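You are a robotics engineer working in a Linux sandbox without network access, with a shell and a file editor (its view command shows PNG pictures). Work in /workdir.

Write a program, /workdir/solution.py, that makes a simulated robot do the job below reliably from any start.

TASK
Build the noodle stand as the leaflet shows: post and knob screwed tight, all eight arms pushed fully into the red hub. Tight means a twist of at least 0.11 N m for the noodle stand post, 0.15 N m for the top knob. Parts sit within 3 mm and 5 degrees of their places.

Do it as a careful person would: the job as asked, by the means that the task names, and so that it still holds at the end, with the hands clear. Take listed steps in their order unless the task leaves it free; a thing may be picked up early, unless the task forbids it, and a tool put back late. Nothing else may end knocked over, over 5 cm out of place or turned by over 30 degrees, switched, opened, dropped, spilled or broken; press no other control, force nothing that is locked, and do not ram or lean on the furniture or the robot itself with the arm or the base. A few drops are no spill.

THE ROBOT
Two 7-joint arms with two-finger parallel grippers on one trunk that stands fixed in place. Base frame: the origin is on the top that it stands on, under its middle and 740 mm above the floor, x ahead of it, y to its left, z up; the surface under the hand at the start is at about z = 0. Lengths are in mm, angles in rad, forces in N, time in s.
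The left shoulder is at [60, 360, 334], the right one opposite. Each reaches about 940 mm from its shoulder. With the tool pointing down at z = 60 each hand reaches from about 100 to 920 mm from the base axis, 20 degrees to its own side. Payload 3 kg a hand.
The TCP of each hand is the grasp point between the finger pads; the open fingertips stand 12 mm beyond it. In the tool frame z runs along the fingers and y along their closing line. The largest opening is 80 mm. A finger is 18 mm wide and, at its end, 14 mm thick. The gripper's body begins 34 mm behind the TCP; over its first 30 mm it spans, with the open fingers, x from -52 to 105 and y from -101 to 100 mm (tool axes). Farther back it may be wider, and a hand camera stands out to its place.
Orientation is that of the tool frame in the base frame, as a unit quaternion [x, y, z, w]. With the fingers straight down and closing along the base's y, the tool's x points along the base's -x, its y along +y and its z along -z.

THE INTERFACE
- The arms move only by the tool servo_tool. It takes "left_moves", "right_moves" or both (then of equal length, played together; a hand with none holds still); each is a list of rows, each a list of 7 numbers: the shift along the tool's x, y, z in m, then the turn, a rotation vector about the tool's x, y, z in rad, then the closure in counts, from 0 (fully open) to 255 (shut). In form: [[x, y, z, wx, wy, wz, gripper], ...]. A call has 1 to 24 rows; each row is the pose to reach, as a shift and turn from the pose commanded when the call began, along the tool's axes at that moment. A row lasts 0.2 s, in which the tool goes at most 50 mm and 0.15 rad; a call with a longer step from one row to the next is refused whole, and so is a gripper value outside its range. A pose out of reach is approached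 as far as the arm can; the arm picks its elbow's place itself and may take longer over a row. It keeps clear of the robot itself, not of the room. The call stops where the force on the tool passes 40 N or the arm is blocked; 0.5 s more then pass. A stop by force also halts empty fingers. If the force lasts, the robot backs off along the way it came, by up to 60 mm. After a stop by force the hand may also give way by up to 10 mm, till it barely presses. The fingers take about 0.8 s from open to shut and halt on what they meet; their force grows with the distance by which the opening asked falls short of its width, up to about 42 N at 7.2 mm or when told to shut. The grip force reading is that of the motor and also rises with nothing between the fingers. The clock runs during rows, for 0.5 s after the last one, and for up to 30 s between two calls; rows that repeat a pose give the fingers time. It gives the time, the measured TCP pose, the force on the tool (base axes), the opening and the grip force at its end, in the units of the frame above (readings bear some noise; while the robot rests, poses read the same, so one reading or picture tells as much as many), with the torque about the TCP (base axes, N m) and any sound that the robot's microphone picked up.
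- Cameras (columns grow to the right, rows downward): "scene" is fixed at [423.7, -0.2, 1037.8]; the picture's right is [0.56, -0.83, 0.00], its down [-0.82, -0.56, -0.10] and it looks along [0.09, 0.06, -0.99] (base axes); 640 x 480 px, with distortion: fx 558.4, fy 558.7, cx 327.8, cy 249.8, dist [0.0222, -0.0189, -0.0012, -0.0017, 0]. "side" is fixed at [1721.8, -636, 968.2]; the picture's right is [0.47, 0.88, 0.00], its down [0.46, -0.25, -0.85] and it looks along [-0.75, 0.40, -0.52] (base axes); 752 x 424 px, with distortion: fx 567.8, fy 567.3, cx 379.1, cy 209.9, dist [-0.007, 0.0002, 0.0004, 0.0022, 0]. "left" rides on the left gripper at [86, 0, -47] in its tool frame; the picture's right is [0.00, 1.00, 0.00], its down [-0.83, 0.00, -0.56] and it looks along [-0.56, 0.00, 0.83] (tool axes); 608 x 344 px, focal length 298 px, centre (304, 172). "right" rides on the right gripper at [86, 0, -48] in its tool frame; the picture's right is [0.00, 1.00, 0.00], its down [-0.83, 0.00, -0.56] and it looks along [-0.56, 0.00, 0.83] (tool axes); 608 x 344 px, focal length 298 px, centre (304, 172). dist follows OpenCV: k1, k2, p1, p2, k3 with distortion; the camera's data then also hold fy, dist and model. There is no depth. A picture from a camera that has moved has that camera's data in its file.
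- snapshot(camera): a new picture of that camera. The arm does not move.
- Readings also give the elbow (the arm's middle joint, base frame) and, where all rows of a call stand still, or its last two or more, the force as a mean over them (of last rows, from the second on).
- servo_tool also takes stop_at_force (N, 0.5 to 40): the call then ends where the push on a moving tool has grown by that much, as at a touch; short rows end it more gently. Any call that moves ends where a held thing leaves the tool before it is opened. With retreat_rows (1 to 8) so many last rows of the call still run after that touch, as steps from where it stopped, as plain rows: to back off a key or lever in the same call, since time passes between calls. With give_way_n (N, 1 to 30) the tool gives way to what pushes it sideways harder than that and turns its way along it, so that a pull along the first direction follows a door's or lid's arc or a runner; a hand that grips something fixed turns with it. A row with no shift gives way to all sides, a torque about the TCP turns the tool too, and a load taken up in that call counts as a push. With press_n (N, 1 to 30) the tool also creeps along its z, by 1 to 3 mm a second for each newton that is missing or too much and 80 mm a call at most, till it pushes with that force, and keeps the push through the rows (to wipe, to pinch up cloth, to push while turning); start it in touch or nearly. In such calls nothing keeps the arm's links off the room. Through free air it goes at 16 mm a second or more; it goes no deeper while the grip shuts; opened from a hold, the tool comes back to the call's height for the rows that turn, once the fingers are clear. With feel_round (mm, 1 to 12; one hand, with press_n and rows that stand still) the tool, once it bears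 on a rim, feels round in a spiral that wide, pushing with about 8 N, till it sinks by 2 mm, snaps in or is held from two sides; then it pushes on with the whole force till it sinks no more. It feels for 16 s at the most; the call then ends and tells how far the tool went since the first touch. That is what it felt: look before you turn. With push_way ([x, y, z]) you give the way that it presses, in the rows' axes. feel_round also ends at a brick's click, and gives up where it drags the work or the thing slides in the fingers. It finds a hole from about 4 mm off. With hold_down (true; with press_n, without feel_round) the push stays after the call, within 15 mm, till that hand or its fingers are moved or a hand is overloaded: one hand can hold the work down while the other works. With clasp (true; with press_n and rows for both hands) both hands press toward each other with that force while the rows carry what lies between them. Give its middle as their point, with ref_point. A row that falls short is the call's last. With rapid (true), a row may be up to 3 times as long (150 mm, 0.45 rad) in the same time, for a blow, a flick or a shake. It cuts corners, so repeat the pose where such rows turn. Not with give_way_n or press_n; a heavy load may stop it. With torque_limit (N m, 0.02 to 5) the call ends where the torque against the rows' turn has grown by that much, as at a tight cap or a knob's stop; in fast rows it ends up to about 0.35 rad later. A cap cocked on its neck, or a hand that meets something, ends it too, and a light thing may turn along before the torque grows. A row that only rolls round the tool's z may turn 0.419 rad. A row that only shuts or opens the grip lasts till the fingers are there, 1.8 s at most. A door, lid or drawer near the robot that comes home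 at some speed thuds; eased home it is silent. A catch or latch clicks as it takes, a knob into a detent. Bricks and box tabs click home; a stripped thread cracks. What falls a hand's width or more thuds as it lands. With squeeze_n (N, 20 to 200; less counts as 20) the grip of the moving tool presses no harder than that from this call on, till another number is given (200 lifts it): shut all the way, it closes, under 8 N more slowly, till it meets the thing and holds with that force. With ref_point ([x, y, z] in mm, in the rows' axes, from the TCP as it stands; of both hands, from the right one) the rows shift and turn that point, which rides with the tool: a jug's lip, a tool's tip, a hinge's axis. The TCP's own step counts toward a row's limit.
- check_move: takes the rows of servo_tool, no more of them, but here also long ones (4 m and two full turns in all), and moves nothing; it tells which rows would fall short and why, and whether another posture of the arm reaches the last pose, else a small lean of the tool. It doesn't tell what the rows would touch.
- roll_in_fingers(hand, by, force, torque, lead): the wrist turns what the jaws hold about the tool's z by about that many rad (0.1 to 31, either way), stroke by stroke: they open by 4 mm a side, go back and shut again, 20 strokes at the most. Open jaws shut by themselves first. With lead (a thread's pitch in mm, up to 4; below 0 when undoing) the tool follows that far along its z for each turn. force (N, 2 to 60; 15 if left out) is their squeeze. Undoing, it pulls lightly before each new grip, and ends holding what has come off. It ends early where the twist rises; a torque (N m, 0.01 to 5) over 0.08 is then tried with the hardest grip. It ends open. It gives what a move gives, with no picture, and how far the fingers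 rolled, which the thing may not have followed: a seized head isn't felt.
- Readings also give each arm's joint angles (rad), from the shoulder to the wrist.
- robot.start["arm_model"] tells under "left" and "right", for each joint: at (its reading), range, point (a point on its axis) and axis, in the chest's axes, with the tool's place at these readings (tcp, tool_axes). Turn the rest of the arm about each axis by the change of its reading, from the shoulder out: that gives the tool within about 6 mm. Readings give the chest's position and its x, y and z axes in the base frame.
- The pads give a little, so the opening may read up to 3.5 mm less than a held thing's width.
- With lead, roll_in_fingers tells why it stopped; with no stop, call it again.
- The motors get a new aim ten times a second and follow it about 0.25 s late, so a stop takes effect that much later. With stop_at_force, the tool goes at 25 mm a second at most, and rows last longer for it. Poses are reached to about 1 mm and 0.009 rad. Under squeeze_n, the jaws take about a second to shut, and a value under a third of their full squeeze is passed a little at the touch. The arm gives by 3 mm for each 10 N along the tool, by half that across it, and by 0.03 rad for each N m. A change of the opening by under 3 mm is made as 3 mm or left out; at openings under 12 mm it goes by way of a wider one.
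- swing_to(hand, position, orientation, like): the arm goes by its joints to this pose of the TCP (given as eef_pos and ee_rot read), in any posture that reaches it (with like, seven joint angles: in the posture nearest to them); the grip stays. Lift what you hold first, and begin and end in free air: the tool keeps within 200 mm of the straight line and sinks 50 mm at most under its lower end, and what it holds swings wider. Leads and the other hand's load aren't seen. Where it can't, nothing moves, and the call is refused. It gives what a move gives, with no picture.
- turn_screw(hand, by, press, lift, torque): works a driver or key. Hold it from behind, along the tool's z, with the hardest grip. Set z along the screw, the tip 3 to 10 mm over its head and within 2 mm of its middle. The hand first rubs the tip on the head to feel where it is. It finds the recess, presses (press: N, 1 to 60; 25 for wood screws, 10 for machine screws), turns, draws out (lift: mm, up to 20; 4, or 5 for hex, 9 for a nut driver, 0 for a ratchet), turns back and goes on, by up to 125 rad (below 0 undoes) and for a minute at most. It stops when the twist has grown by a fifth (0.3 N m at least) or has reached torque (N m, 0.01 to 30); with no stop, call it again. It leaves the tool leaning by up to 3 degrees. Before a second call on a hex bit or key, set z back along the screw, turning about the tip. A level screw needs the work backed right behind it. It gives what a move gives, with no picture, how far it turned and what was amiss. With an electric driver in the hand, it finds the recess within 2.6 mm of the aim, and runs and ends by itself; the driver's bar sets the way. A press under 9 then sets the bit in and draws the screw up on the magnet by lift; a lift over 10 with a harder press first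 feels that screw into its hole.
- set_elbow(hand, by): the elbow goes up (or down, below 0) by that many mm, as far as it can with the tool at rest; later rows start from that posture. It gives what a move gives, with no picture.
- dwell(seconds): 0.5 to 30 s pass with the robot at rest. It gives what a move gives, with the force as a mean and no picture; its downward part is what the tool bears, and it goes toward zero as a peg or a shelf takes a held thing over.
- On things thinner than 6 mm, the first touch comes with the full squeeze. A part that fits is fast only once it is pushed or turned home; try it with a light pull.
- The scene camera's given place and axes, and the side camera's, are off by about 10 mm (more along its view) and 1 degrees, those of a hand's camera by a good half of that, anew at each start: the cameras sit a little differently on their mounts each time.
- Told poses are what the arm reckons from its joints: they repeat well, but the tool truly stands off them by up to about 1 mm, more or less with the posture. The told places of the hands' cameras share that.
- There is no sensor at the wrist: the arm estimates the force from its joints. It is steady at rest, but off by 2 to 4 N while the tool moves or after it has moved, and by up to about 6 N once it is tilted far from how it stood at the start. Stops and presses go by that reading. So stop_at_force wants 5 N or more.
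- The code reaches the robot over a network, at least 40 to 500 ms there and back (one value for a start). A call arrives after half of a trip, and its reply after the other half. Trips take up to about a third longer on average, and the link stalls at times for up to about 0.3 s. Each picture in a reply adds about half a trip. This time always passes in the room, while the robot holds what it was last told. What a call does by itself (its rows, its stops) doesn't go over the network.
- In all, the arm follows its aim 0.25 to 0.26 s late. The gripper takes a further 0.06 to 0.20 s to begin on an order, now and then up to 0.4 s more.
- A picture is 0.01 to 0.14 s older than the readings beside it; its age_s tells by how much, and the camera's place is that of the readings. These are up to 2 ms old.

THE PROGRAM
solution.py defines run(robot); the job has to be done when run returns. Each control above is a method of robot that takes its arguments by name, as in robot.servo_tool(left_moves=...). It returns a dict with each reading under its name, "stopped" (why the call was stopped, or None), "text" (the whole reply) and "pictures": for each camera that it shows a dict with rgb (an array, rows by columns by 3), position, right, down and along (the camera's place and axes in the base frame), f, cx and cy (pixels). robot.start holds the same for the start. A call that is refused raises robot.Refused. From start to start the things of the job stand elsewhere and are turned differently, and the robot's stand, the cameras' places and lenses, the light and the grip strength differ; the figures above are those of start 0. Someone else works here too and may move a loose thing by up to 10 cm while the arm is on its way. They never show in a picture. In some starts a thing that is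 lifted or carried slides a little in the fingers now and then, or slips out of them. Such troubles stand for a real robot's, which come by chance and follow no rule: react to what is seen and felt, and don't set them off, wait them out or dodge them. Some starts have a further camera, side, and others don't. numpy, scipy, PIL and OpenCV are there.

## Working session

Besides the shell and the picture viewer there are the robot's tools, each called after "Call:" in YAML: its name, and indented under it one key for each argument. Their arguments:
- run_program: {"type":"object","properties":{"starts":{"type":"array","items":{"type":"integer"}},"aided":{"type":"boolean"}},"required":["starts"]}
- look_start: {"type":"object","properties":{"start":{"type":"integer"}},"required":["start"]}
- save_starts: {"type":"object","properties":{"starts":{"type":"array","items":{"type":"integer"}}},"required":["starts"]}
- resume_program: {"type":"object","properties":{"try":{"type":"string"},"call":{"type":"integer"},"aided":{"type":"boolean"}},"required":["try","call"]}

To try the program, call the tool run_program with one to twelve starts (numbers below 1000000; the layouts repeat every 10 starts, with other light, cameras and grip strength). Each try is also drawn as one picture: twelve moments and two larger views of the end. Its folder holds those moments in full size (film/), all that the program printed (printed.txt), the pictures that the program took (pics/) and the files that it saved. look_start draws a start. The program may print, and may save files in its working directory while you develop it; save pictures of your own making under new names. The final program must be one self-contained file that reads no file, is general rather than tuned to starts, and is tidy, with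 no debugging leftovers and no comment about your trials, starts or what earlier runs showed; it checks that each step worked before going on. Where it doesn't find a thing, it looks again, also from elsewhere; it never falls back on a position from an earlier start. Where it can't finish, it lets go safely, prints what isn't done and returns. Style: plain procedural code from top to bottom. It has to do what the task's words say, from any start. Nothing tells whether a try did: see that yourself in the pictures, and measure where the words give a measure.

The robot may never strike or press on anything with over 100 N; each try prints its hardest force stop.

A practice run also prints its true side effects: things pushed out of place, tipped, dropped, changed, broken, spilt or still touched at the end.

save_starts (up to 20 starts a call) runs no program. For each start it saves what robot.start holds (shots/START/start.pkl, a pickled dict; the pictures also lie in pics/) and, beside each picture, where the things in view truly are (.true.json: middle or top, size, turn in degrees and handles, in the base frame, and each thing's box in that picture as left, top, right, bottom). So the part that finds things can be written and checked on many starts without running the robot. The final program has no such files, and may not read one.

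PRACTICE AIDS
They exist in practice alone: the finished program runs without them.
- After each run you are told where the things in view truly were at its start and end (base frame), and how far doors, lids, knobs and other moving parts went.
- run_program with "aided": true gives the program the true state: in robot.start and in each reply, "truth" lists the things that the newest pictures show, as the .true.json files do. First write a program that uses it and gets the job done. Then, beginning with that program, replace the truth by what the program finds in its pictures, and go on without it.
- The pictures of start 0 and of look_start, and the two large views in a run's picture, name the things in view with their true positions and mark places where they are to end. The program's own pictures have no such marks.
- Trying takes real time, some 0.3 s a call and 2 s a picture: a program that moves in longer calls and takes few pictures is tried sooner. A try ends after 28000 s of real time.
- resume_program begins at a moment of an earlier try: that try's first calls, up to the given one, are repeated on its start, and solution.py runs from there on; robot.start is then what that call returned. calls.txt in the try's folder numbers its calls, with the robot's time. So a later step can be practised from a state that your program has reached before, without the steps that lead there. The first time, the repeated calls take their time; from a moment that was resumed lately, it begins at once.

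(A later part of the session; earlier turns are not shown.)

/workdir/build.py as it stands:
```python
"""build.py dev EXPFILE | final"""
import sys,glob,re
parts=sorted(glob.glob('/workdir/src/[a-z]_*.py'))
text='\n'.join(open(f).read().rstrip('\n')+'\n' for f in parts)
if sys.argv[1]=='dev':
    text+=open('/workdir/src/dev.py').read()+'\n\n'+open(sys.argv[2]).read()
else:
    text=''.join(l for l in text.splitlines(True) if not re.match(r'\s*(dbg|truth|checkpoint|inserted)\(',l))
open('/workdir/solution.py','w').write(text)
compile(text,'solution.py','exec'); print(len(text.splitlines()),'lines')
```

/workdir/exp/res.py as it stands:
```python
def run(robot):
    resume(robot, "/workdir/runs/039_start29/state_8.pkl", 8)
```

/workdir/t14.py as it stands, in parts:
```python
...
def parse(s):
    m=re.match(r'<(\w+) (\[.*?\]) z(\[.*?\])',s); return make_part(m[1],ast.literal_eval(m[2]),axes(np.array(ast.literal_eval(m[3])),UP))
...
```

```bash
cd /workdir && sed -n 620,1060p solution.py
```

```text
        raise Setback("the foot is not seen")
    return on_level(view, project(view, feet[0].p[None]), 0)[0]


def survey():
    """Finds the foot and the way the boards face, and sets all cameras right by the foot."""
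    view = room_view()
    foot = make_part("foot", foot_in(view), np.eye(3))
    arms = detect("arm", [view])
    bot.front = wrap(np.angle(sum(np.exp(2j * azimuth_of(arm.R[:, 2])) for arm in arms)) / 2 + 90 * DEG, math.pi)
    if bot.home is None:
        bot.home = foot.p
    for hand in HANDS:
        bot.shift[hand] = np.zeros(3)
        seen = calibrate(hand, foot)
        if hand == "left":
            foot.p = flat(seen.p)
        elif np.linalg.norm(seen.p - foot.p) > 6:
            raise Setback("the hands do not agree on the foot's place")
        bot.shift[hand] = foot.p - seen.p
        park(hand)
    view = room_view()
    bot.room_shift = foot.p - foot_in(view)
    bot.stand, bot.home = foot, bot.home + bot.room_shift
    note_hints(view)


def note_hints(view):
    """Notes where the room's camera shows things like the parts; far behind the foot there are only prints."""
    for kind in ("post", "hub", "knob", "arm"):
        places = [on_level(view, project(view, part.p[None]), 24)[0] + bot.room_shift
                  for part in detect(kind, [view], 0.45)]
        bot.hints[kind] = [p for p in places if (p - bot.home) @ toward(bot.front) > -260]


def hand_for(p):
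    return "left" if (p - bot.stand.p) @ toward(own_side("left")) > 0 else "right"


def near_leaflet(p):
    return (p - bot.home) @ toward(bot.front) < -195


def is_doubtful(p):
    """Whether what seems a part may be a print on the leaflet or a piece of the stand."""
    return near_leaflet(p) or np.linalg.norm(flat(p - bot.stand.p)) < 95


def urgency(p):
    """Orders places: doubtful ones last, tight spots first, then hand by hand from the stand outward."""
    hand = hand_for(p)
    return is_doubtful(p), cramp(hand, p) == 0, SIDE[hand], np.linalg.norm(flat(p - bot.stand.p))


def look_round(hand, p):
    """Two views of a place from a safe height."""
    views = []
    for turn in (-30, 30):
        turn += 8 * bot.variation + (45 if shoulder_distance(hand, p) < 520 else 135)
        place = look_pose(p, outward(hand, p) + SIDE[hand] * turn * DEG, 58 * DEG, 360)
        if not views:
            go_over(hand, *place)
        views.append(look_from(hand, *place))
    return views


def likely_places(kind):
    """Where to look for a part: where it was seen, where the room's camera shows it now, then all round the stand."""
    for anew in (False, True):
        if anew:
            note_hints(room_view())
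        bot.hints[kind].sort(key=urgency)
        while bot.hints[kind] and (anew or not is_doubtful(bot.hints[kind][0])):
            yield bot.hints[kind].pop(0)
    for ahead, aside in ((0, 240), (0, -240), (130, 60), (130, -60), (-130, 100), (-130, -100), (0, 420), (0, -420)):
        yield flat(bot.stand.p) + ahead * toward(bot.front) + aside * toward(own_side("left")) + 20 * UP


def seek(kind):
    """Finds a loose part of the kind; gives the hand for it, the part and the views that show it."""
    for p in likely_places(kind):
        hand = hand_for(p)
        park(OTHER[hand])
        views = look_round(hand, p)
        for ordered in (views, views[::-1]):
            parts = [part for part in detect(kind, ordered, 0.55 - 0.03 * abs(bot.variation))
                     if np.linalg.norm(part.p - p) < 60 or not near_leaflet(part.p)]
            if parts:
                part = min(parts, key=lambda one: np.linalg.norm(one.p - p))
                return hand_for(part.p), part, views
    raise Setback(f"no loose {kind} is to be seen")


# ---------------------------------------------------------------- taking parts

def is_lying(part):
    return abs(part.R[2, 2]) < 0.7


def cramp(hand, p):
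    """How far the tool has to lean toward the shoulder at a place that lies too near it."""
    return max(0.0, 320 - shoulder_distance(hand, p)) / 3.8 * DEG


def blocks_at(part):
    """How often the fingers have met something beside a part that lay here."""
    return sum(np.linalg.norm(part.p - p) < 14 for p in bot.blocks)


def lying_grip(hand, part):
    """Where along a lying part to grip, the opening for it and its radius; a block leads to another grip."""
    blocks = blocks_at(part)
    if part.kind == "arm":
        spots = [-36, -68, 28, 72, 0] if cramp(hand, point_on(part, -36)) == 0 else [28, 0, 72, -36]
        if np.linalg.norm(flat(part.p - bot.stand.p)) < 200:
            spots.sort(key=lambda along: -np.linalg.norm(point_on(part, along) - bot.stand.p))
        return spots[blocks % len(spots)], 19 if blocks else 28, 6
    if part.kind == "post":
        return (0, -30, 15)[blocks % 3], 34 if blocks else 46, POST_RADIUS
    return (-16, 36 if blocks else 48, 15) if part.kind == "knob" else (0, 76, HUB_FACE)


def approach(hand, part):
    """The camera's side and the tool's lean for a standing part that keep clear of shoulder, table and stand."""
    lean = cramp(hand, part.p)
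    usual = outward(hand, part.p) + math.pi if lean > 0 else bot.front
    if abs(part.R[2, 2]) < 0.97:
        usual, lean = azimuth_of(-part.R[:, 2] * part.R[2, 2]), 0.0
    if part.kind == "hub":
        usual += wrap(azimuth_of(part.R[:, 0]) - usual, 45 * DEG)
    sides = usual + SIDE[hand] * np.array([0, 45, -45, 90, 135, 180]) * DEG
    rooms = np.array([room_for(hand, part.p, pointing_down(side)) for side in sides])
    sides = sides[rooms > rooms.max() - 5]
    lean -= np.clip((130 - np.linalg.norm(flat(part.p - bot.stand.p))) / 4, 0, 15) * DEG
    return sides[blocks_at(part) % len(sides)], lean


def grip_pose(hand, part, first):
    """The tool's pose that takes the part from above, and the opening for it; the first sight of it sets the way."""
    axis = part.R[:, 2]
    if is_lying(first):
        along, width, radius = lying_grip(hand, first)
        p, R = point_on(part, along), axes(axis * axis[2] - UP, -axis)
        ground = 0.0 if p[2] < radius + BOARD_TOP / 2 else BOARD_TOP
        p[2] = max(p[2], ground + 15 + max(0, bot.shift[hand][2]) + 9 * math.sin(cramp(hand, p)))
        lean = cramp(hand, p) * np.sign(-R[:, 0] @ toward(outward(hand, p)))
    else:
        up, (side, lean) = axis * np.sign(axis[2]), approach(hand, first)
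        if part.kind == "hub":
            p, width = part.p + 3 * up, 76
            side += wrap(azimuth_of(part.R[:, 0]) - side, 45 * DEG)
        else:
            p, width = part.p + (7 if axis[2] > 0 else 16) * up, 54
        R = axes(-up, toward(side))
    return p, R @ turn_by((0, lean, 0)), width


def refit(part, views):
    """Fits a part anew; one that fits far better when it may tilt leans on something."""
    leaning = fit(part, views, (8, 8, 8), (0.1, 0.1, 0.1))
    level = fit(part, views, (8, 8, 8), LEVEL if part.kind == "hub" else FIXED)
    return leaning if is_lying(part) or leaning.score > level.score + 0.15 else level


def take(hand, part, views):
    """Comes down on a part, checking its place on the way, grips it and lifts it off."""
    first = part
    for height in (120, 45):
        p, R, width = grip_pose(hand, part, first)
        set_opening(hand, width)
        if height > 100:
            go_over(hand, p + height * UP, R)
        move(hand, p + height * UP, R)
        views = views[-2:] + [look(hand)]
        part = refit(part, views)
        if part.score < 0.42:
            raise Setback(f"the {part.kind} is no longer where it was")
    p, R, width = grip_pose(hand, part, first)
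    move(hand, p + 24 * UP, R)
    if travel(hand, p, R, step=3, stop_at_force=7) and pose(hand)[0][2] > p[2] + 5:
        bot.blocks.append(part.p)
        if pose(hand)[0][2] - FINGERTIPS > part.p[2]:
            raise Setback(f"something lies in the way beside the {part.kind}")
    else:
        move(hand, pose(hand)[0] + UP if bot.reading["stopped"] else p, R)
    close_on(hand, part)
    rise(hand, 70)
    see_held(hand)


GRIP_WIDTHS = {"foot": (3, 14), "post": (22, 28), "hub": (54, 60), "knob": (18, 34), "arm": (7.5, 13.5)}


def has_grip(hand, kind):
    least, most = GRIP_WIDTHS[kind]
    return bot.closure[hand] == 255 and least < opening(hand) < most


def check_grip(hand, kind):
    if not has_grip(hand, kind):
        raise Setback(f"the {hand} hand does not hold the {kind}")


def close_on(hand, part):
    """Shuts the fingers, which draw the part to their middle, and notes its pose in the tool's axes."""
    grip(hand, 0)
    check_grip(hand, part.kind)
    held = in_frame(part, *pose(hand))
    held.p[1] -= point_on(held, -held.p @ held.R[:, 2])[1]
    if part.kind == "arm":
        held.p[1], held.R = 0.0, axes(held.R[:, 2] * (1, 0, 1), held.R[:, 0])
    bot.held[hand] = held


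def let_go(hand, width):
    grip(hand, width)
    bot.held[hand] = None


def carried(hand):
    """The held part in the base frame."""
    return from_frame(bot.held[hand], *pose(hand))


def in_tool_axes(view, hand):
    p, R = pose(hand)
    return SimpleNamespace(**{**vars(view), "p": R.T @ (view.p - p), "R": R.T @ view.R})


def held_pose(hand, views, sideways):
    """Measures how a part now lies in the fingers: it may have tipped between them or slid along the pads.

    The fingers hide so much of the knob that a slide would pass for a tip; being short, it hardly tips.
    """
    held, best = bot.held[hand], None
    check_grip(hand, held.kind)
    tips, turn = ((0,), 0.03) if held.kind == "knob" else ((0, 4, -4, 8, -8, 13, -13), 0.1)
    give = 8 if held.kind in ("hub", "knob") else 4
    slides = [reach * np.array([math.cos(a), 0, math.sin(a)]) for reach in (5, 10) for a in np.arange(8) * 45 * DEG]
    for tip, slide in [(tip, np.zeros(3)) for tip in tips] + [(0, slide) for slide in slides]:
        guess = from_frame(held, slide, turn_by((0, tip * DEG, 0)))
        seen = fit(guess, views, (give, sideways, give), (0.02, turn, 0.02), (14, 10, 7, 5, 3, 2, 2))
        best = seen if best is None or seen.score > best.score + (0.03 if tip else 0.1) else best
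        if best.score > 0.7:
            break
    return best


def fit_held(hand, views, sideways):
    held = held_pose(hand, views, sideways)
    if held.score < 0.4:
        raise Setback(f"the {held.kind} is not seen in the {hand} hand")
    bot.held[hand] = held


def see_held(hand):
    fit_held(hand, [in_tool_axes(look(hand), hand)], 1)


def carry_pose(hand, p, way, R):
    """The tool's pose, leaned from R no more than need be, with the held part at p and its z along the way."""
    held = bot.held[hand]
    return tool_pose_for(held, p, turn_by(turn_between(R @ held.R[:, 2], way)) @ R @ held.R)


# ---------------------------------------------------------------- from hand to hand

def withdraw(hand, width, distance=70):
    let_go(hand, width)
    p, R = pose(hand)
    move(hand, p - distance * R[:, 2], within=25)


def see_offered(taker):
    part = fit(carried(OTHER[taker]), [look(taker)], (3, 3, 3), (0.03, 0.03, 0.03))
    check_grip(OTHER[taker], part.kind)
    if part.score < 0.3:
        raise Setback(f"the {part.kind} is not seen between the hands")
    return part


def pass_post(giver):
    """Stands the post upright in the air and takes it by its top with the other hand, the stud against the palm."""
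    taker = OTHER[giver]
    middle = bot.stand.p + 30 * toward(own_side(giver)) + 190 * UP
    level = axes(toward(own_side(taker)), -UP)
    rise(giver, 150)
    move(giver, *carry_pose(giver, middle, UP, level))
    see_held(giver)
    move(giver, *carry_pose(giver, middle, UP, level))
    R = pointing_down(own_side(taker))
    set_opening(taker, 50)
    go_over(taker, point_on(carried(giver), POST_HALF + POST_STUD + 30), R, 340)
    post = see_offered(taker)
    R = axes(-post.R[:, 2], R[:, 0])
    top = point_on(post, POST_HALF + POST_STUD - PALM)
    move(taker, top + 8 * post.R[:, 2], R)
    travel(taker, top - 4 * post.R[:, 2], R, step=1.5, stop_at_force=5)
    close_on(taker, post)
    bot.held[taker].p[2] = POST_HALF + POST_STUD - PALM
    withdraw(giver, 60, 90)
    park(giver)


def pass_across(giver):
    """Passes a part between hands that face each other: an arm goes by its butt end, a knob by its head."""
    taker, held = OTHER[giver], bot.held[giver]
    way, ahead = np.array([0.0, SIDE[giver], 0.0]), toward(0)
    park(taker)
    rise(giver, CLEAR_Z)
    if held.kind == "knob" and is_lying(held):
        swing(giver, MEETING, pointing_down(azimuth_of(way)))
    else:
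        swing(giver, MEETING + 100 * way, pointing_down(0))
        move(giver, MEETING, axes(-way, ahead))
    see_held(giver)

    def grip_on(part):
        axis = part.R[:, 2]
        if part.kind == "knob":
            return point_on(part, 11 if is_lying(held) else 8), axes(-axis, -UP)
        return point_on(part, -38), axes(way - axis * (axis @ way), -axis)

    set_opening(taker, 56)
    p, R = grip_on(carried(giver))
    swing(taker, p - 200 * way, pointing_down(0 if held.kind == "arm" else azimuth_of(-way)))
    move(taker, p - 50 * R[:, 2], R)
    part = see_offered(taker)
    p, R = grip_on(part)
    move(taker, p - 25 * R[:, 2], R)
    move(taker, p, R, within=3, step=10)
    close_on(taker, part)
    withdraw(giver, 56)
    for hand in (giver, taker):
        move(hand, MEETING + 200 * SIDE[hand] * toward(90 * DEG), pointing_down(0), within=25)
    park(giver)
    swing(taker, MEETING + 300 * SIDE[taker] * toward(90 * DEG), pointing_down(SIDE[taker] * 90 * DEG))
    check_grip(taker, part.kind)


def is_ready(held):
    """Whether a part lies in the fingers so that it can be mounted."""
    if held.kind == "arm":
        return -52 < held.p[0] < -20 and held.R[0, 2] < -0.9
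    return not is_lying(held) if held.kind == "hub" else held.R[2, 2] < -0.6


def put_down(hand, place, R):
    """Lowers a held part to the height of a board, or as near to it as it touches down, and lets go."""
    part = from_frame(bot.held[hand], np.zeros(3), R)
    depth = -min((piece @ part.R.T + part.p)[:, 2].min() for piece in SHAPES[part.kind])
    p = flat(place) + (max(depth, 12) + 10) * UP
    go_over(hand, p + 45 * UP, R)
    travel(hand, p, R, step=3, stop_at_force=5)
    let_go(hand, opening(hand) + 16)


def fetch(kind):
    """Gets a part of the kind into a hand, gripped so that it can be mounted, and gives that hand."""
    hand = next((hand for hand in HANDS if bot.held[hand]), None)
    if hand is None:
        hand, part, views = seek(kind)
        park(OTHER[hand])
        make_room(hand, part)
        take(hand, part, views)
    if is_ready(bot.held[hand]):
        return hand
    if kind == "hub":
        p, R = aim(hand)
        put_down(hand, p, R @ turn_by((0, 45 * DEG, 0)))
        raise Setback("the hub stood on its edge and had to be tipped over")
    if kind == "post":
        pass_post(hand)
    else:
        pass_across(hand)
    return OTHER[hand]


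# ---------------------------------------------------------------- watching the stand

def on_stand(kind, z):
    return make_part(kind, flat(bot.stand.p) + z * UP, np.eye(3))


def offsets(spacing, radius):
    """Level offsets that cover a disc, ring by ring from its middle."""
    yield np.zeros(3)
    for ring in range(1, int(radius / spacing) + 1):
        for n in range(6 * ring):
            yield ring * spacing * toward((n + 0.5) * 60 * DEG / ring)


def see_stand(view, radius=12):
    """Measures the stand by its foot, its foot and post, or its crown, seeking up to radius from where it was."""
    was, best = bot.stand, None
    spacing = 14 * np.linalg.norm(was.p - view.p) / view.f
    turns, give, enough = ((0, 15, -15), LEVEL, 0.55) if was.kind == "crown" else ((0,), FIXED, 0.7)
    for offset in offsets(spacing, radius):
        for turn in turns:
            seen = make_part(was.kind, was.p + offset, turn_by(turn * DEG * UP) @ was.R)
            for reaches in ((14, 9, 6), (4, 3, 2, 2)):
                knob = make_part("knob", flat(seen.p) + KNOB_MIDDLE * UP, np.eye(3))
                shown = covered(view, knob) if "knob" in bot.placed else view
                seen = fit(seen, [shown], (spacing, spacing, 0.3), give, reaches)
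            best = seen if best is None or seen.score > best.score else best
        if best.score > enough:
            break
    if best.score < 0.42:
        raise Setback("the stand is not where it was")
    yaw = azimuth_of(was.R[:, 0])
    best.R = axes(UP, toward(yaw + wrap(azimuth_of(best.R[:, 0]) - yaw, 45 * DEG)))
    best.p[2] = was.p[2]
    bot.stand = best


def look_over(hand, turn=90):
    """Looks down on the whole stand from the hand's side and measures it."""
    target = flat(bot.stand.p) + (HUB_MIDDLE if "post" in bot.placed else 120) * UP
    turn = max(turn, (shoulder_distance(hand, target) - 600) / 2)
    azimuth = outward(hand, target) + SIDE[hand] * (turn + 45 + 10 * bot.variation) * DEG
    go_over(hand, *look_pose(target, azimuth, 56 * DEG, 330))
    view = look(hand)
    see_stand(view, 120)
    return view


def height_error(hand, kind, z):
    """How far a part on the stand sits above its place, from two sides; None if it is not there."""
    views = [look_over(hand, turn) for turn in (40, 130)]
    seen = fit(on_stand(kind, z), views, (2, 2, 10), LEVEL if kind == "hub" else FIXED)
    return seen.p[2] - z if seen.score > 0.3 else None


def turn_stand(hand, angle):
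    """Turns the stand by its top, clockwise so that no thread loosens, and draws it to where it first stood."""
    top, z = ("knob", KNOB_HEAD) if "knob" in bot.placed else ("foot", FOOT_STUD_TOP + 1)
    angle = min(angle, 110 * DEG)
    set_opening(hand, 70)
    azimuth = outward(hand, bot.stand.p) + SIDE[hand] * 100 * DEG + angle
    go_over(hand, flat(bot.stand.p) + max(z + 30, 150) * UP, pointing_down(azimuth))
    see_stand(look(hand))
```

```bash
cd /workdir && sed -n 1060,1573p solution.py
```

```text
    see_stand(look(hand))
    move(hand, flat(bot.stand.p) + z * UP)
    grip(hand, 0)
    check_grip(hand, top)
    back = np.clip(flat(bot.home - bot.stand.p), -100, 100)
    x, y, _ = back @ aim(hand)[1]
    shares = np.linspace(0, 1, math.ceil(max(angle / 0.1, np.linalg.norm(back) / 7, 1)) + 1)
    stopped = play(hand, [(x * s, y * s, -1.5, 0, 0, angle * s) for s in shares] + [(x, y, 0, 0, 0, angle)] * 2)
    grip(hand, 70)
    bot.stand.p[:2], bot.stand.R = pose(hand)[0][:2], turn_by(-angle * UP) @ bot.stand.R
    if stopped:
        bot.home = bot.stand.p.copy()
    rise(hand, CLEAR_Z)


def bring_back():
    """If someone has moved the stand, a free hand draws it back to where both hands reach it well."""
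    distances = {hand: shoulder_distance(hand, bot.stand.p) for hand in HANDS if not bot.held[hand]}
    hand = min(distances, key=distances.get)
    if np.linalg.norm(flat(bot.home - bot.stand.p)) > 25 and distances[hand] < 770:
        park(OTHER[hand])
        turn_stand(hand, 0.0)
        park(hand)


# ---------------------------------------------------------------- post, hub and knob

def turn_about(hand, point, angle, step, **options):
    """Turns the tool clockwise about the vertical through a point and tells why it stopped, if it did."""
    p, R = aim(hand)
    count = math.ceil(abs(angle) / step - 1e-6)
    turns = [-UP * angle * (n + 1) / count for n in range(count)]
    rows = [(*(R.T @ (turn_by(turn) - np.eye(3)) @ (p - point)), *(R.T @ turn)) for turn in turns]
    return play(hand, rows, **options)


def downward(hand, force):
    """The options with which a leaning tool presses straight down."""
    return {"press_n": force, "push_way": (aim(hand)[1].T @ -UP).tolist()}


def lower_onto(hand, half, stud_top):
    """Slides the held part, whose bottom lies half below its middle, a little way over the stud."""
    kind = bot.held[hand].kind
    R = pointing_down(own_side(hand) if kind == "hub" else wrist_middle(hand, bot.stand.p) + 140 * DEG)

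    def over(height, offset=np.zeros(3)):
        return carry_pose(hand, flat(bot.stand.p + offset) + (stud_top + half + height) * UP, UP, R)

    def see_below():
        view = look(hand)
        view.hidden += hulls_of(carried(hand), view)
        see_stand(view, 30)

    go_over(hand, *over(25), z=over(25)[0][2])
    see_below()
    gripped = bot.held[hand]
    for offset in [np.zeros(3), *offsets(1.2, 2.5)]:
        bot.held[hand] = gripped
        see_held(hand)
        move(hand, *over(8, offset))
        see_below()
        move(hand, *over(2.5, offset))
        play(hand, [STILL] * 12, **downward(hand, 6))
        check_grip(hand, kind)
        bottom = point_on(carried(hand), -half)
        if bottom[2] < stud_top - 3.2:
            return
        rise(hand, over(14)[0][2])
    raise Setback(f"the {kind} does not go over the stud")


def level_tool(hand):
    return pointing_down(azimuth_of(aim(hand)[1][:, 0]))


def roll(hand, angle, step, **options):
    count = min(24, math.ceil(abs(angle) / step))
    return play(hand, [(0, 0, 0, 0, 0, angle * (n + 1) / count) for n in range(count)], **options)


def let_go_of_twist(hand):
    """Opens the fingers and gives the twist that they bore; the arm rests, so its reading's error drops out."""
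    twist = bot.reading[hand + "_wrist_torque"][2]
    let_go(hand, opening(hand) + 12)
    return twist - bot.reading[hand + "_wrist_torque"][2]


def start_thread(hand):
    """Turns the held part onto its stud and lets go; gives the height at which to grip it again."""
    kind = bot.held[hand].kind
    for _ in range(2):
        turn_about(hand, from_frame(bot.held[hand], *aim(hand)).p, min(2.8, roll_left(hand, 1)), 0.14,
                   **downward(hand, 6))
    bot.stand.p[:2] = carried(hand).p[:2]
    let_go_of_twist(hand)
    bot.placed.add(kind)
    return pose(hand)[0][2] + 1.5


def screw_home(hand, kind, z, lowest):
    """Turns a part, stroke by stroke, till it bears a tight thread's twist by more than the readings scatter.

    Each stroke ends slowly and with a firm push, which keeps the foot from turning along. The palm gives that push
    on the post's stud. On the knob only the pads give it, and they would work off it if they slipped for long.
    """
    twists, idle_forces = [], []
    for _ in range(24):
        move(hand, flat(bot.stand.p) + (z + 14) * UP, level_tool(hand), within=15)
        roll(hand, -min(1.2 if twists else 6, roll_left(hand, -1)), 0.35)
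        idle_forces.append(bot.reading[hand + "_contact_force"][2])
        move(hand, flat(bot.stand.p) + z * UP, level_tool(hand))
        grip(hand, 0)
        check_grip(hand, kind)
        pushes = (9, 14) if kind == "post" else (2, bot.reading[hand + "_finger_force"] / 5)
        light, firm = np.clip(np.add(pushes, np.mean(idle_forces)), 1, 30).tolist()
        if not twists:
            roll(hand, roll_left(hand, 1) - 0.3, 0.2, press_n=light, torque_limit=0.4)
            check_grip(hand, kind)
        roll(hand, 0.27, 0.045, press_n=firm)
        check_grip(hand, kind)
        z = max(lowest, z - 1.0, pose(hand)[0][2] + 0.5)
        twist = let_go_of_twist(hand)
        twists = twists[-5:] + [twist] if twist > 0.07 else []
        if len(twists) >= 3 and np.mean(twists) > TIGHT[kind] + 0.06 / math.sqrt(len(twists)):
            rise(hand, CLEAR_Z)
            return
    raise Setback(f"the {kind} does not get tight")


def screw_on(kind, half, middle, stud_top, grip_z):
    """Mounts the post or the knob; one that already sits on its stud is only screwed on."""
    hand = "left"
    error = height_error(hand, kind, middle) if kind in bot.placed else None
    if error is None:
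        bot.placed.discard(kind)
        hand = fetch(kind)
        lower_onto(hand, half, stud_top)
        z = start_thread(hand)
    else:
        z = grip_z + max(error, 0) + 1.5
        set_opening(hand, 60)
        go_over(hand, flat(bot.stand.p) + (z + 4) * UP, pointing_down(wrist_middle(hand, bot.stand.p)))
    screw_home(hand, kind, z, grip_z + 1.5)
    error = height_error(hand, kind, middle)
    if error is None or error > 1.6:
        raise Setback(f"the {kind} is not screwed down")


def mount_post():
    if "post" not in bot.placed:
        bring_back()
    screw_on("post", POST_HALF, BOSS_TOP + POST_HALF, FOOT_STUD_TOP, POST_TOP + POST_STUD - PALM)
    bot.stand.kind = "stand"


def mount_hub():
    hand = "left"
    if "hub" not in bot.placed or height_error(hand, "hub", HUB_MIDDLE) is None:
        bot.placed.discard("hub")
        hand = fetch("hub")
        lower_onto(hand, HUB_HALF, POST_TOP + POST_STUD)
        p, R = aim(hand)
        travel(hand, p + (HUB_MIDDLE + 3 - carried(hand).p[2]) * UP, R, step=4, stop_at_force=7)
        play(hand, [STILL] * 6, **downward(hand, 6))
        let_go(hand, 76)
        bot.placed.add("hub")
        rise(hand, CLEAR_Z)
    error = height_error(hand, "hub", HUB_MIDDLE)
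    if error is None or error > 2.5:
        raise Setback("the hub does not sit on the post")
    bot.stand = on_stand("crown", HUB_MIDDLE)


def mount_knob():
    screw_on("knob", KNOB_HALF, KNOB_MIDDLE, POST_TOP + POST_STUD, KNOB_HEAD)


# ---------------------------------------------------------------- arms

def hole_azimuth(hole):
    return azimuth_of(bot.stand.R[:, 0]) + hole * 45 * DEG


def seated_arm(hole):
    """An arm that is fully in its hole, where it droops a little."""
    way = toward(hole_azimuth(hole))
    axis = unit(0.04 * UP - way)
    return make_part("arm", bot.stand.p + HUB_FACE * way - (ARM_HALF - TENON) * axis, axes(axis, UP))


def butt_offsets(arm, views):
    """For each view that shows the arm's butt end, how much farther out it lies than it should."""
    for view in views:
        points, miss, slope, clear, _ = find_edges(arm, view, 8)
        rate = -slope @ arm.R[:, 2]
        end = ((points - arm.p) @ arm.R[:, 2] < 1 - ARM_HALF) & (rate * np.linalg.norm(arm.p - view.p) > 0.35 * view.f)
        if end.any():
            yield np.median(np.where(clear[end] > 0.5, miss[end] / rate[end], TENON))


def see_arm(hole, views):
    """Tells how well an arm fits what the views show at a hole, and how far it stands out."""
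    seated = seated_arm(hole)
    views = [covered(view, bot.stand, on_stand("knob", KNOB_MIDDLE)) for view in views]
    seen = fit(seated, views, (3, 3, 0.5), (0.005, 0.005, 0.04))
    seen.p += seen.R[:, 2] * ((seated.p - seen.p) @ seen.R[:, 2])
    return np.mean([match(seen, view)[0] for view in views]), min(butt_offsets(seen, views), default=0.0)


def count_arms(hand):
    """Looks at the stand from two sides and notes, for each filled hole, how far its arm stands out."""
    first, place = look_over(hand, 110), bot.stand.p
    views = [first, look_over(hand, 40)]
    first.p = first.p + bot.stand.p - place
    seen = {hole: see_arm(hole, views) for hole in range(8)}
    bot.arms = {hole: gap for hole, (score, gap) in seen.items() if score > 0.45}


def next_holes():
    """The free holes that complete the first cross, or else all free holes."""
    free = [hole for hole in range(8) if hole not in bot.arms]
    return [hole for hole in free if all((hole - other) % 2 == 0 for other in bot.arms)] or free


def room_for(hand, p, R, angle=0.0):
    """How far a hand that points down at p, and its wrist, keep from the stand, were that turned by the angle."""
    radius = HUB_FACE if "hub" in bot.placed else POST_RADIUS
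    points = np.array([bot.stand.p + radius * toward(n * 45 * DEG) for n in range(8)]
                      + [bot.stand.p + r * toward(hole_azimuth(hole) - angle)
                         for hole in bot.arms for r in range(50, 190, 15)])
    x, y, _ = ((points - p) @ pointing_down(azimuth_of(R[:, 0]))).T
    ahead, aside, _ = ((points - p + 207 * R[:, 2]) @ pointing_down(outward(hand, p))).T
    return min(np.maximum(abs(x - 25) - 85, abs(y) - 102).min(),
               np.maximum(abs(ahead + 98) - 63, abs(aside * SIDE[hand] - 22) - 110).min(), 15.0)


def make_room(hand, part):
    """Turns the stand if one of its arms lies in the way of the hand that is to come down on a part."""
    p, R, _ = grip_pose(hand, part, part)
    for _ in range(4 if "post" in bot.placed else 0):
        angle = max(np.arange(0, 360, 5) * DEG, key=lambda turn: room_for(hand, p, R, turn))
        if room_for(hand, p, R, angle) < -10:
            raise Setback(f"the {part.kind} lies too near the stand")
        if room_for(hand, p, R, angle) < room_for(hand, p, R) + 8:
            return
        turn_stand(hand, angle)
        count_arms(hand)


def entry_turn(holder):
    """How far the way into the hub has to turn from straight across the holding hand for the other one to reach."""
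    hand, away = OTHER[holder], outward(holder, bot.stand.p)
    turns = SIDE[hand] * np.arange(0, 37, 4) * DEG
    return min(turns, key=lambda turn: max(710, shoulder_distance(hand, bot.stand.p + 180 * toward(away + turn))))


def present_hole(holder, wanted):
    """Turns one of the wanted holes to where the other hand can get at it, and gives that hole."""
    for _ in range(6):
        count_arms(holder)
        goal = outward(holder, bot.stand.p) + entry_turn(holder)
        angles = {hole: (hole_azimuth(hole) - goal + 7 * DEG) % (2 * math.pi) - 7 * DEG for hole in wanted()}
        if not angles:
            raise Setback("the stand's arms are not as they were")
        hole = min(angles, key=angles.get)
        if angles[hole] < 7 * DEG:
            return hole
        turn_stand(holder, angles[hole])
    raise Setback("the stand does not turn")


def hold_stand(holder):
    """Grips the knob with the hand leaning back as far as its wrist allows, which leaves room for the other one."""
    p = flat(bot.stand.p) + KNOB_HEAD * UP
    away = toward(outward(holder, p))
    R = axes(away * math.tan((28 + shoulder_distance(holder, p) / 30) * DEG) - UP, UP)
    grip(holder, 70)
    swing(holder, p - 55 * away + 95 * UP, R)
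    if not can_reach(holder, p, R):
        place = aim(OTHER[holder])[0]
        move(OTHER[holder], place + 45 * unit(flat(place - p)), within=25)
    move(holder, p - 30 * R[:, 2], R)
    move(holder, p, R)
    grip(holder, 0)
    check_grip(holder, "knob")


def leave_stand(holder):
    grip(holder, 70)
    p, R = aim(holder)
    move(holder, p - 60 * R[:, 2] + 45 * UP, within=25)


def side_view(hand):
    """The other hand's view of the arm before its hole, set right by the hub; gives how well that shows, too."""
    view = covered(look(OTHER[hand]), on_stand("knob", KNOB_MIDDLE), *map(seated_arm, bot.arms))
    hub = fit(bot.stand, [view], (2, 2, 2), FIXED, (6, 4, 3, 2, 2))
    view.hidden += finger_hulls(hand, view)
    view.p = view.p + bot.stand.p - hub.p
    return in_tool_axes(view, hand), hub.score


def top_view(hand):
    """The holding hand's view of the arm before its hole; wood does not show against the foot."""
    view = look(OTHER[hand])
    see_stand(view)
    return in_tool_axes(covered(view, on_stand("foot", 0)), hand)


def has_tipped(hand):
    """Whether the arm has tipped in the fingers so far that it would pass under the hub; it looks thinner then."""
    held = bot.held[hand]
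    seen = fit(held, [top_view(hand)], (1, 3, 0.3), (0.02, 0.2, 0.02), (7, 5, 3, 2, 2))
    return abs(point_on(seen, ARM_HALF)[2] - point_on(held, ARM_HALF)[2]) > 13 + 4 * abs(bot.variation)


def before_hole(hand, hole, tip, above=0):
    """The tool's pose with the held arm in line with the hole and its tip that far from the hub's middle."""
    azimuth = hole_azimuth(hole)
    p = bot.stand.p + (tip + ARM_HALF) * toward(azimuth) + (above + int(bot.variation / 2)) * UP
    return carry_pose(hand, p, -toward(azimuth), pointing_down(azimuth))


def line_up(hand, hole):
    """Brings the arm before its hole while the other hand watches from the side, and gives that hand's view.

    A low view tells the arm's height best; a higher one helps against glare or a background like wood.
    """
    holder = OTHER[hand]
    target = bot.stand.p + 50 * toward(hole_azimuth(hole))
    across = outward(holder, bot.stand.p) + SIDE[holder] * 105 * DEG + entry_turn(holder) / 2
    for elevation, least_score in ((20, 0.62), (34, 0.58), (42, 0.55), (28, 0.45)):
        move(holder, *look_pose(target, across, (elevation + 2 * bot.variation) * DEG, 330), within=25)
        if elevation == 20:
            rise(hand, HUB_MIDDLE + 55)
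            move(hand, *before_hole(hand, hole, 100, 55))
        for tip in (100, 92):
            move(hand, *before_hole(hand, hole, tip))
            view, hub_score = side_view(hand)
            held = held_pose(hand, [view], 1)
            if min(held.score, hub_score + 0.15) < least_score:
                break
            bot.held[hand] = held
        else:
            return view
    raise Setback("the arm is not seen from the side")


def slide_in(hand, hole):
    """Lines the held arm up with a hole, has the other hand hold the stand, and pushes the arm home."""
    def tip_distance():
        return np.linalg.norm(flat(point_on(carried(hand), ARM_HALF) - bot.stand.p))

    side = line_up(hand, hole)
    hold_stand(OTHER[hand])
    move(hand, *before_hole(hand, hole, 40))
    fit_held(hand, [side, top_view(hand)], 3)
    move(hand, *before_hole(hand, hole, 34))
    travel(hand, *before_hole(hand, hole, 19), step=1.5, stop_at_force=7)
    if tip_distance() > 23 or has_tipped(hand):
        move(hand, *before_hole(hand, hole, 92))
        leave_stand(OTHER[hand])
        raise Setback("the arm does not go into the hole")
    push_home(hand, hole, before_hole(hand, hole, SEAT - 4)[0])
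    let_go(hand, 40)


def push_home(hand, hole, p):
    """Pushes toward the hub, to p and a little farther if need be, till the hand feels the arm seated."""
    way = toward(hole_azimuth(hole))
    R = aim(hand)[1]
    for farther in (0, 2, 4, 6):
        stopped = travel(hand, p - farther * way, R, step=2)
        if stopped or np.array(bot.reading[hand + "_contact_force"]) @ way > 6:
            return


def push_butt(hand, hole):
    """Pushes an arm that sits in its hole home with the shut fingers."""
    way, R = toward(hole_azimuth(hole)), pointing_down(hole_azimuth(hole))
    touch = bot.stand.p + (SEAT + 2 * ARM_HALF + 9) * way - 6 * UP
    set_opening(hand, 0)
    go_over(hand, touch + 25 * way, R)
    push_home(hand, hole, touch - 3 * way)
    move(hand, touch + 25 * way, R)
    set_opening(hand, 40)


def mount_arm():
    if len(bot.arms) == 8:
        return
    bring_back()
    hand = fetch("arm")
    holder, p = OTHER[hand], aim(hand)[0]
    away = flat(p - bot.stand.p)
    move(hand, p + max(0, 325 - np.linalg.norm(away)) * unit(away), within=25)
    hole = present_hole(holder, next_holes)
    slide_in(hand, hole)
    rise(hand, HUB_MIDDLE + 50)
    park(hand)
    view = look(holder)
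    see_stand(view)
    score = see_arm(hole, [view])[0]
    leave_stand(holder)
    if score < 0.45:
        raise Setback("the arm did not stay in its hole")
    bot.arms[hole] = 0.0


def standing_out():
    """The holes whose arms seem to stand out; an arm that was felt to be home a second time is doubted less."""
    return [hole for hole, gap in bot.arms.items() if gap > (4.0 if hole in bot.pushed_again else 1.9)]


def check_arms():
    """Tells whether all eight arms are fully in; if one stands out, pushes it home."""
    park("right")
    count_arms("left")
    suspects = standing_out()
    if suspects:
        hole = present_hole("left", lambda: suspects)
        hold_stand("left")
        push_butt("right", hole)
        bot.pushed_again.add(hole)
        park("right")
        leave_stand("left")
    return len(bot.arms) == 8 and not suspects


# ---------------------------------------------------------------- the job

def wake(robot):
    bot.robot, bot.reading = robot, robot.start
    bot.closure, bot.shift, bot.mount, bot.told, bot.aim, bot.camera, bot.held = {}, {}, {}, {}, {}, {}, {}
    bot.stand, bot.home, bot.placed, bot.arms, bot.pushed_again = None, None, set(), {}, set()
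    bot.hints, bot.blocks = {}, []
    for hand in HANDS:
        bot.closure[hand], bot.shift[hand], bot.mount[hand], bot.held[hand] = 0, np.zeros(3), np.zeros(6), None
        note_pose(hand)
        bot.aim[hand] = bot.told[hand]
        view = make_view(robot.start["pictures"][hand])
        bot.camera[hand] = in_frame(make_part("camera", view.p, view.R), *bot.told[hand])


def clear_hands():
    """Draws both hands back and parks them; only a loose part stays in the fingers.

    A part that was lost right over the stand may have dropped onto its stud, so it is looked for there first.
    """
    for hand in HANDS:
        if bot.held[hand] and (bot.held[OTHER[hand]] or not has_grip(hand, bot.held[hand].kind)):
            if np.linalg.norm(flat(carried(hand).p - bot.stand.p)) < 12:
                bot.placed.add(bot.held[hand].kind)
            bot.hints[bot.held[hand].kind], bot.held[hand] = [], None
    for hand in sorted(HANDS, key=lambda one: bot.held[one] is None):
        if not bot.held[hand]:
            grip(hand, max(opening(hand) + 14, 30))
        p, R = aim(hand)
        if p[2] < CLEAR_Z - 10 or R[2, 2] > -0.7:
            travel(hand, p - 40 * R[:, 2], R)
    for hand in sorted(HANDS, key=lambda one: -pose(one)[1][2, 2] < 0.9):
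        park(hand)


def persist(step):
    """Runs a step till it works out, looking at the stand anew and from other sides after each setback."""
    for attempt, variation in enumerate((0, 1, -1, 2, -2, 0, 1)):
        bot.variation = variation
        try:
            if attempt:
                clear_hands()
            if attempt and bot.stand and step is not leave:
                (count_arms if "knob" in bot.placed else look_over)("right" if bot.held["left"] else "left")
                clear_hands()
            return step()
        except (Setback, bot.robot.Refused, np.linalg.LinAlgError, cv2.error) as trouble:
            print(f"setback: {trouble}")
    raise Setback("no attempt worked out")


def mount_arms():
    for _ in range(20):
        if len(bot.arms) < 8:
            persist(mount_arm)
        elif persist(check_arms):
            return
    raise Setback("the arms do not stay in")


def leave():
    """Ends with both hands empty and clear of the stand."""
    clear_hands()
    for hand in HANDS:
        if bot.held[hand]:
            put_down(hand, bot.stand.p + 310 * toward(own_side(hand)), level_tool(hand))
            park(hand)


def run(robot):
    wake(robot)
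    undone = ["finding the foot", "post", "hub", "knob", "arms"]
    try:
        for step in (survey, mount_post, mount_hub, mount_knob):
            persist(step)
            undone.pop(0)
        mount_arms()
        print("the stand is built")
    except Setback:
        print(f"not done: {', '.join(undone)} ({len(bot.arms)} of 8 arms are in)")
    try:
        persist(leave)
    except Setback:
        print("not done: clearing the hands")
```

```bash
cd /workdir && python3 - <<'E'
import ast,re
s=open('solution.py').read()
t=ast.parse(s)
names=[n.name for n in t.body if isinstance(n,(ast.FunctionDef,ast.ClassDef))]
for n in t.body:
    if isinstance(n,ast.Assign):
        for x in ast.walk(n.targets[0]):
            if isinstance(x,ast.Name): names.append(x.id)
for n in names:
    if len(re.findall(r'\b'+n+r'\b',s))<2: print('unused',n)
import builtins
defined=set(names)|set(dir(builtins))|{'math','SimpleNamespace','cv2','np','gaussian_filter1d','map_coordinates','Rotation'}
for f in t.body:
    if isinstance(f,ast.FunctionDef):
        loc={x.id for x in ast.walk(f) if isinstance(x,ast.Name) and isinstance(x.ctx,ast.Store)}|{x.arg for x in ast.walk(f) if isinstance(x,ast.arg)}|{x.name for x in ast.walk(f) if isinstance(x,(ast.FunctionDef,ast.ExceptHandler))}
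        used={x.id for x in ast.walk(f) if isinstance(x,ast.Name) and isinstance(x.ctx,ast.Load)}
        for u in used-loc-defined: print('undefined',f.name,u)
        for u in loc-used-{f.name,'_',None}: print('unused local',f.name,u)
E
grep -n "dbg\|truth\|checkpoint\|inserted\|open(" solution.py; cp solution.py cand_v3.py; cat res.sh
```

```text
unused run
#!/bin/bash
# res.sh RUN STEP : build a resume from checkpoint STEP of RUN
d=$(ls -d /workdir/runs/$1*)
cat > /workdir/exp/res.py <<E
def run(robot):
    resume(robot, "$d/state_$2.pkl", $2)
E
cd /workdir && python3 build.py dev exp/res.py; basename $d; grep "CHECKPOINT $2\$" $d/log.txt
```

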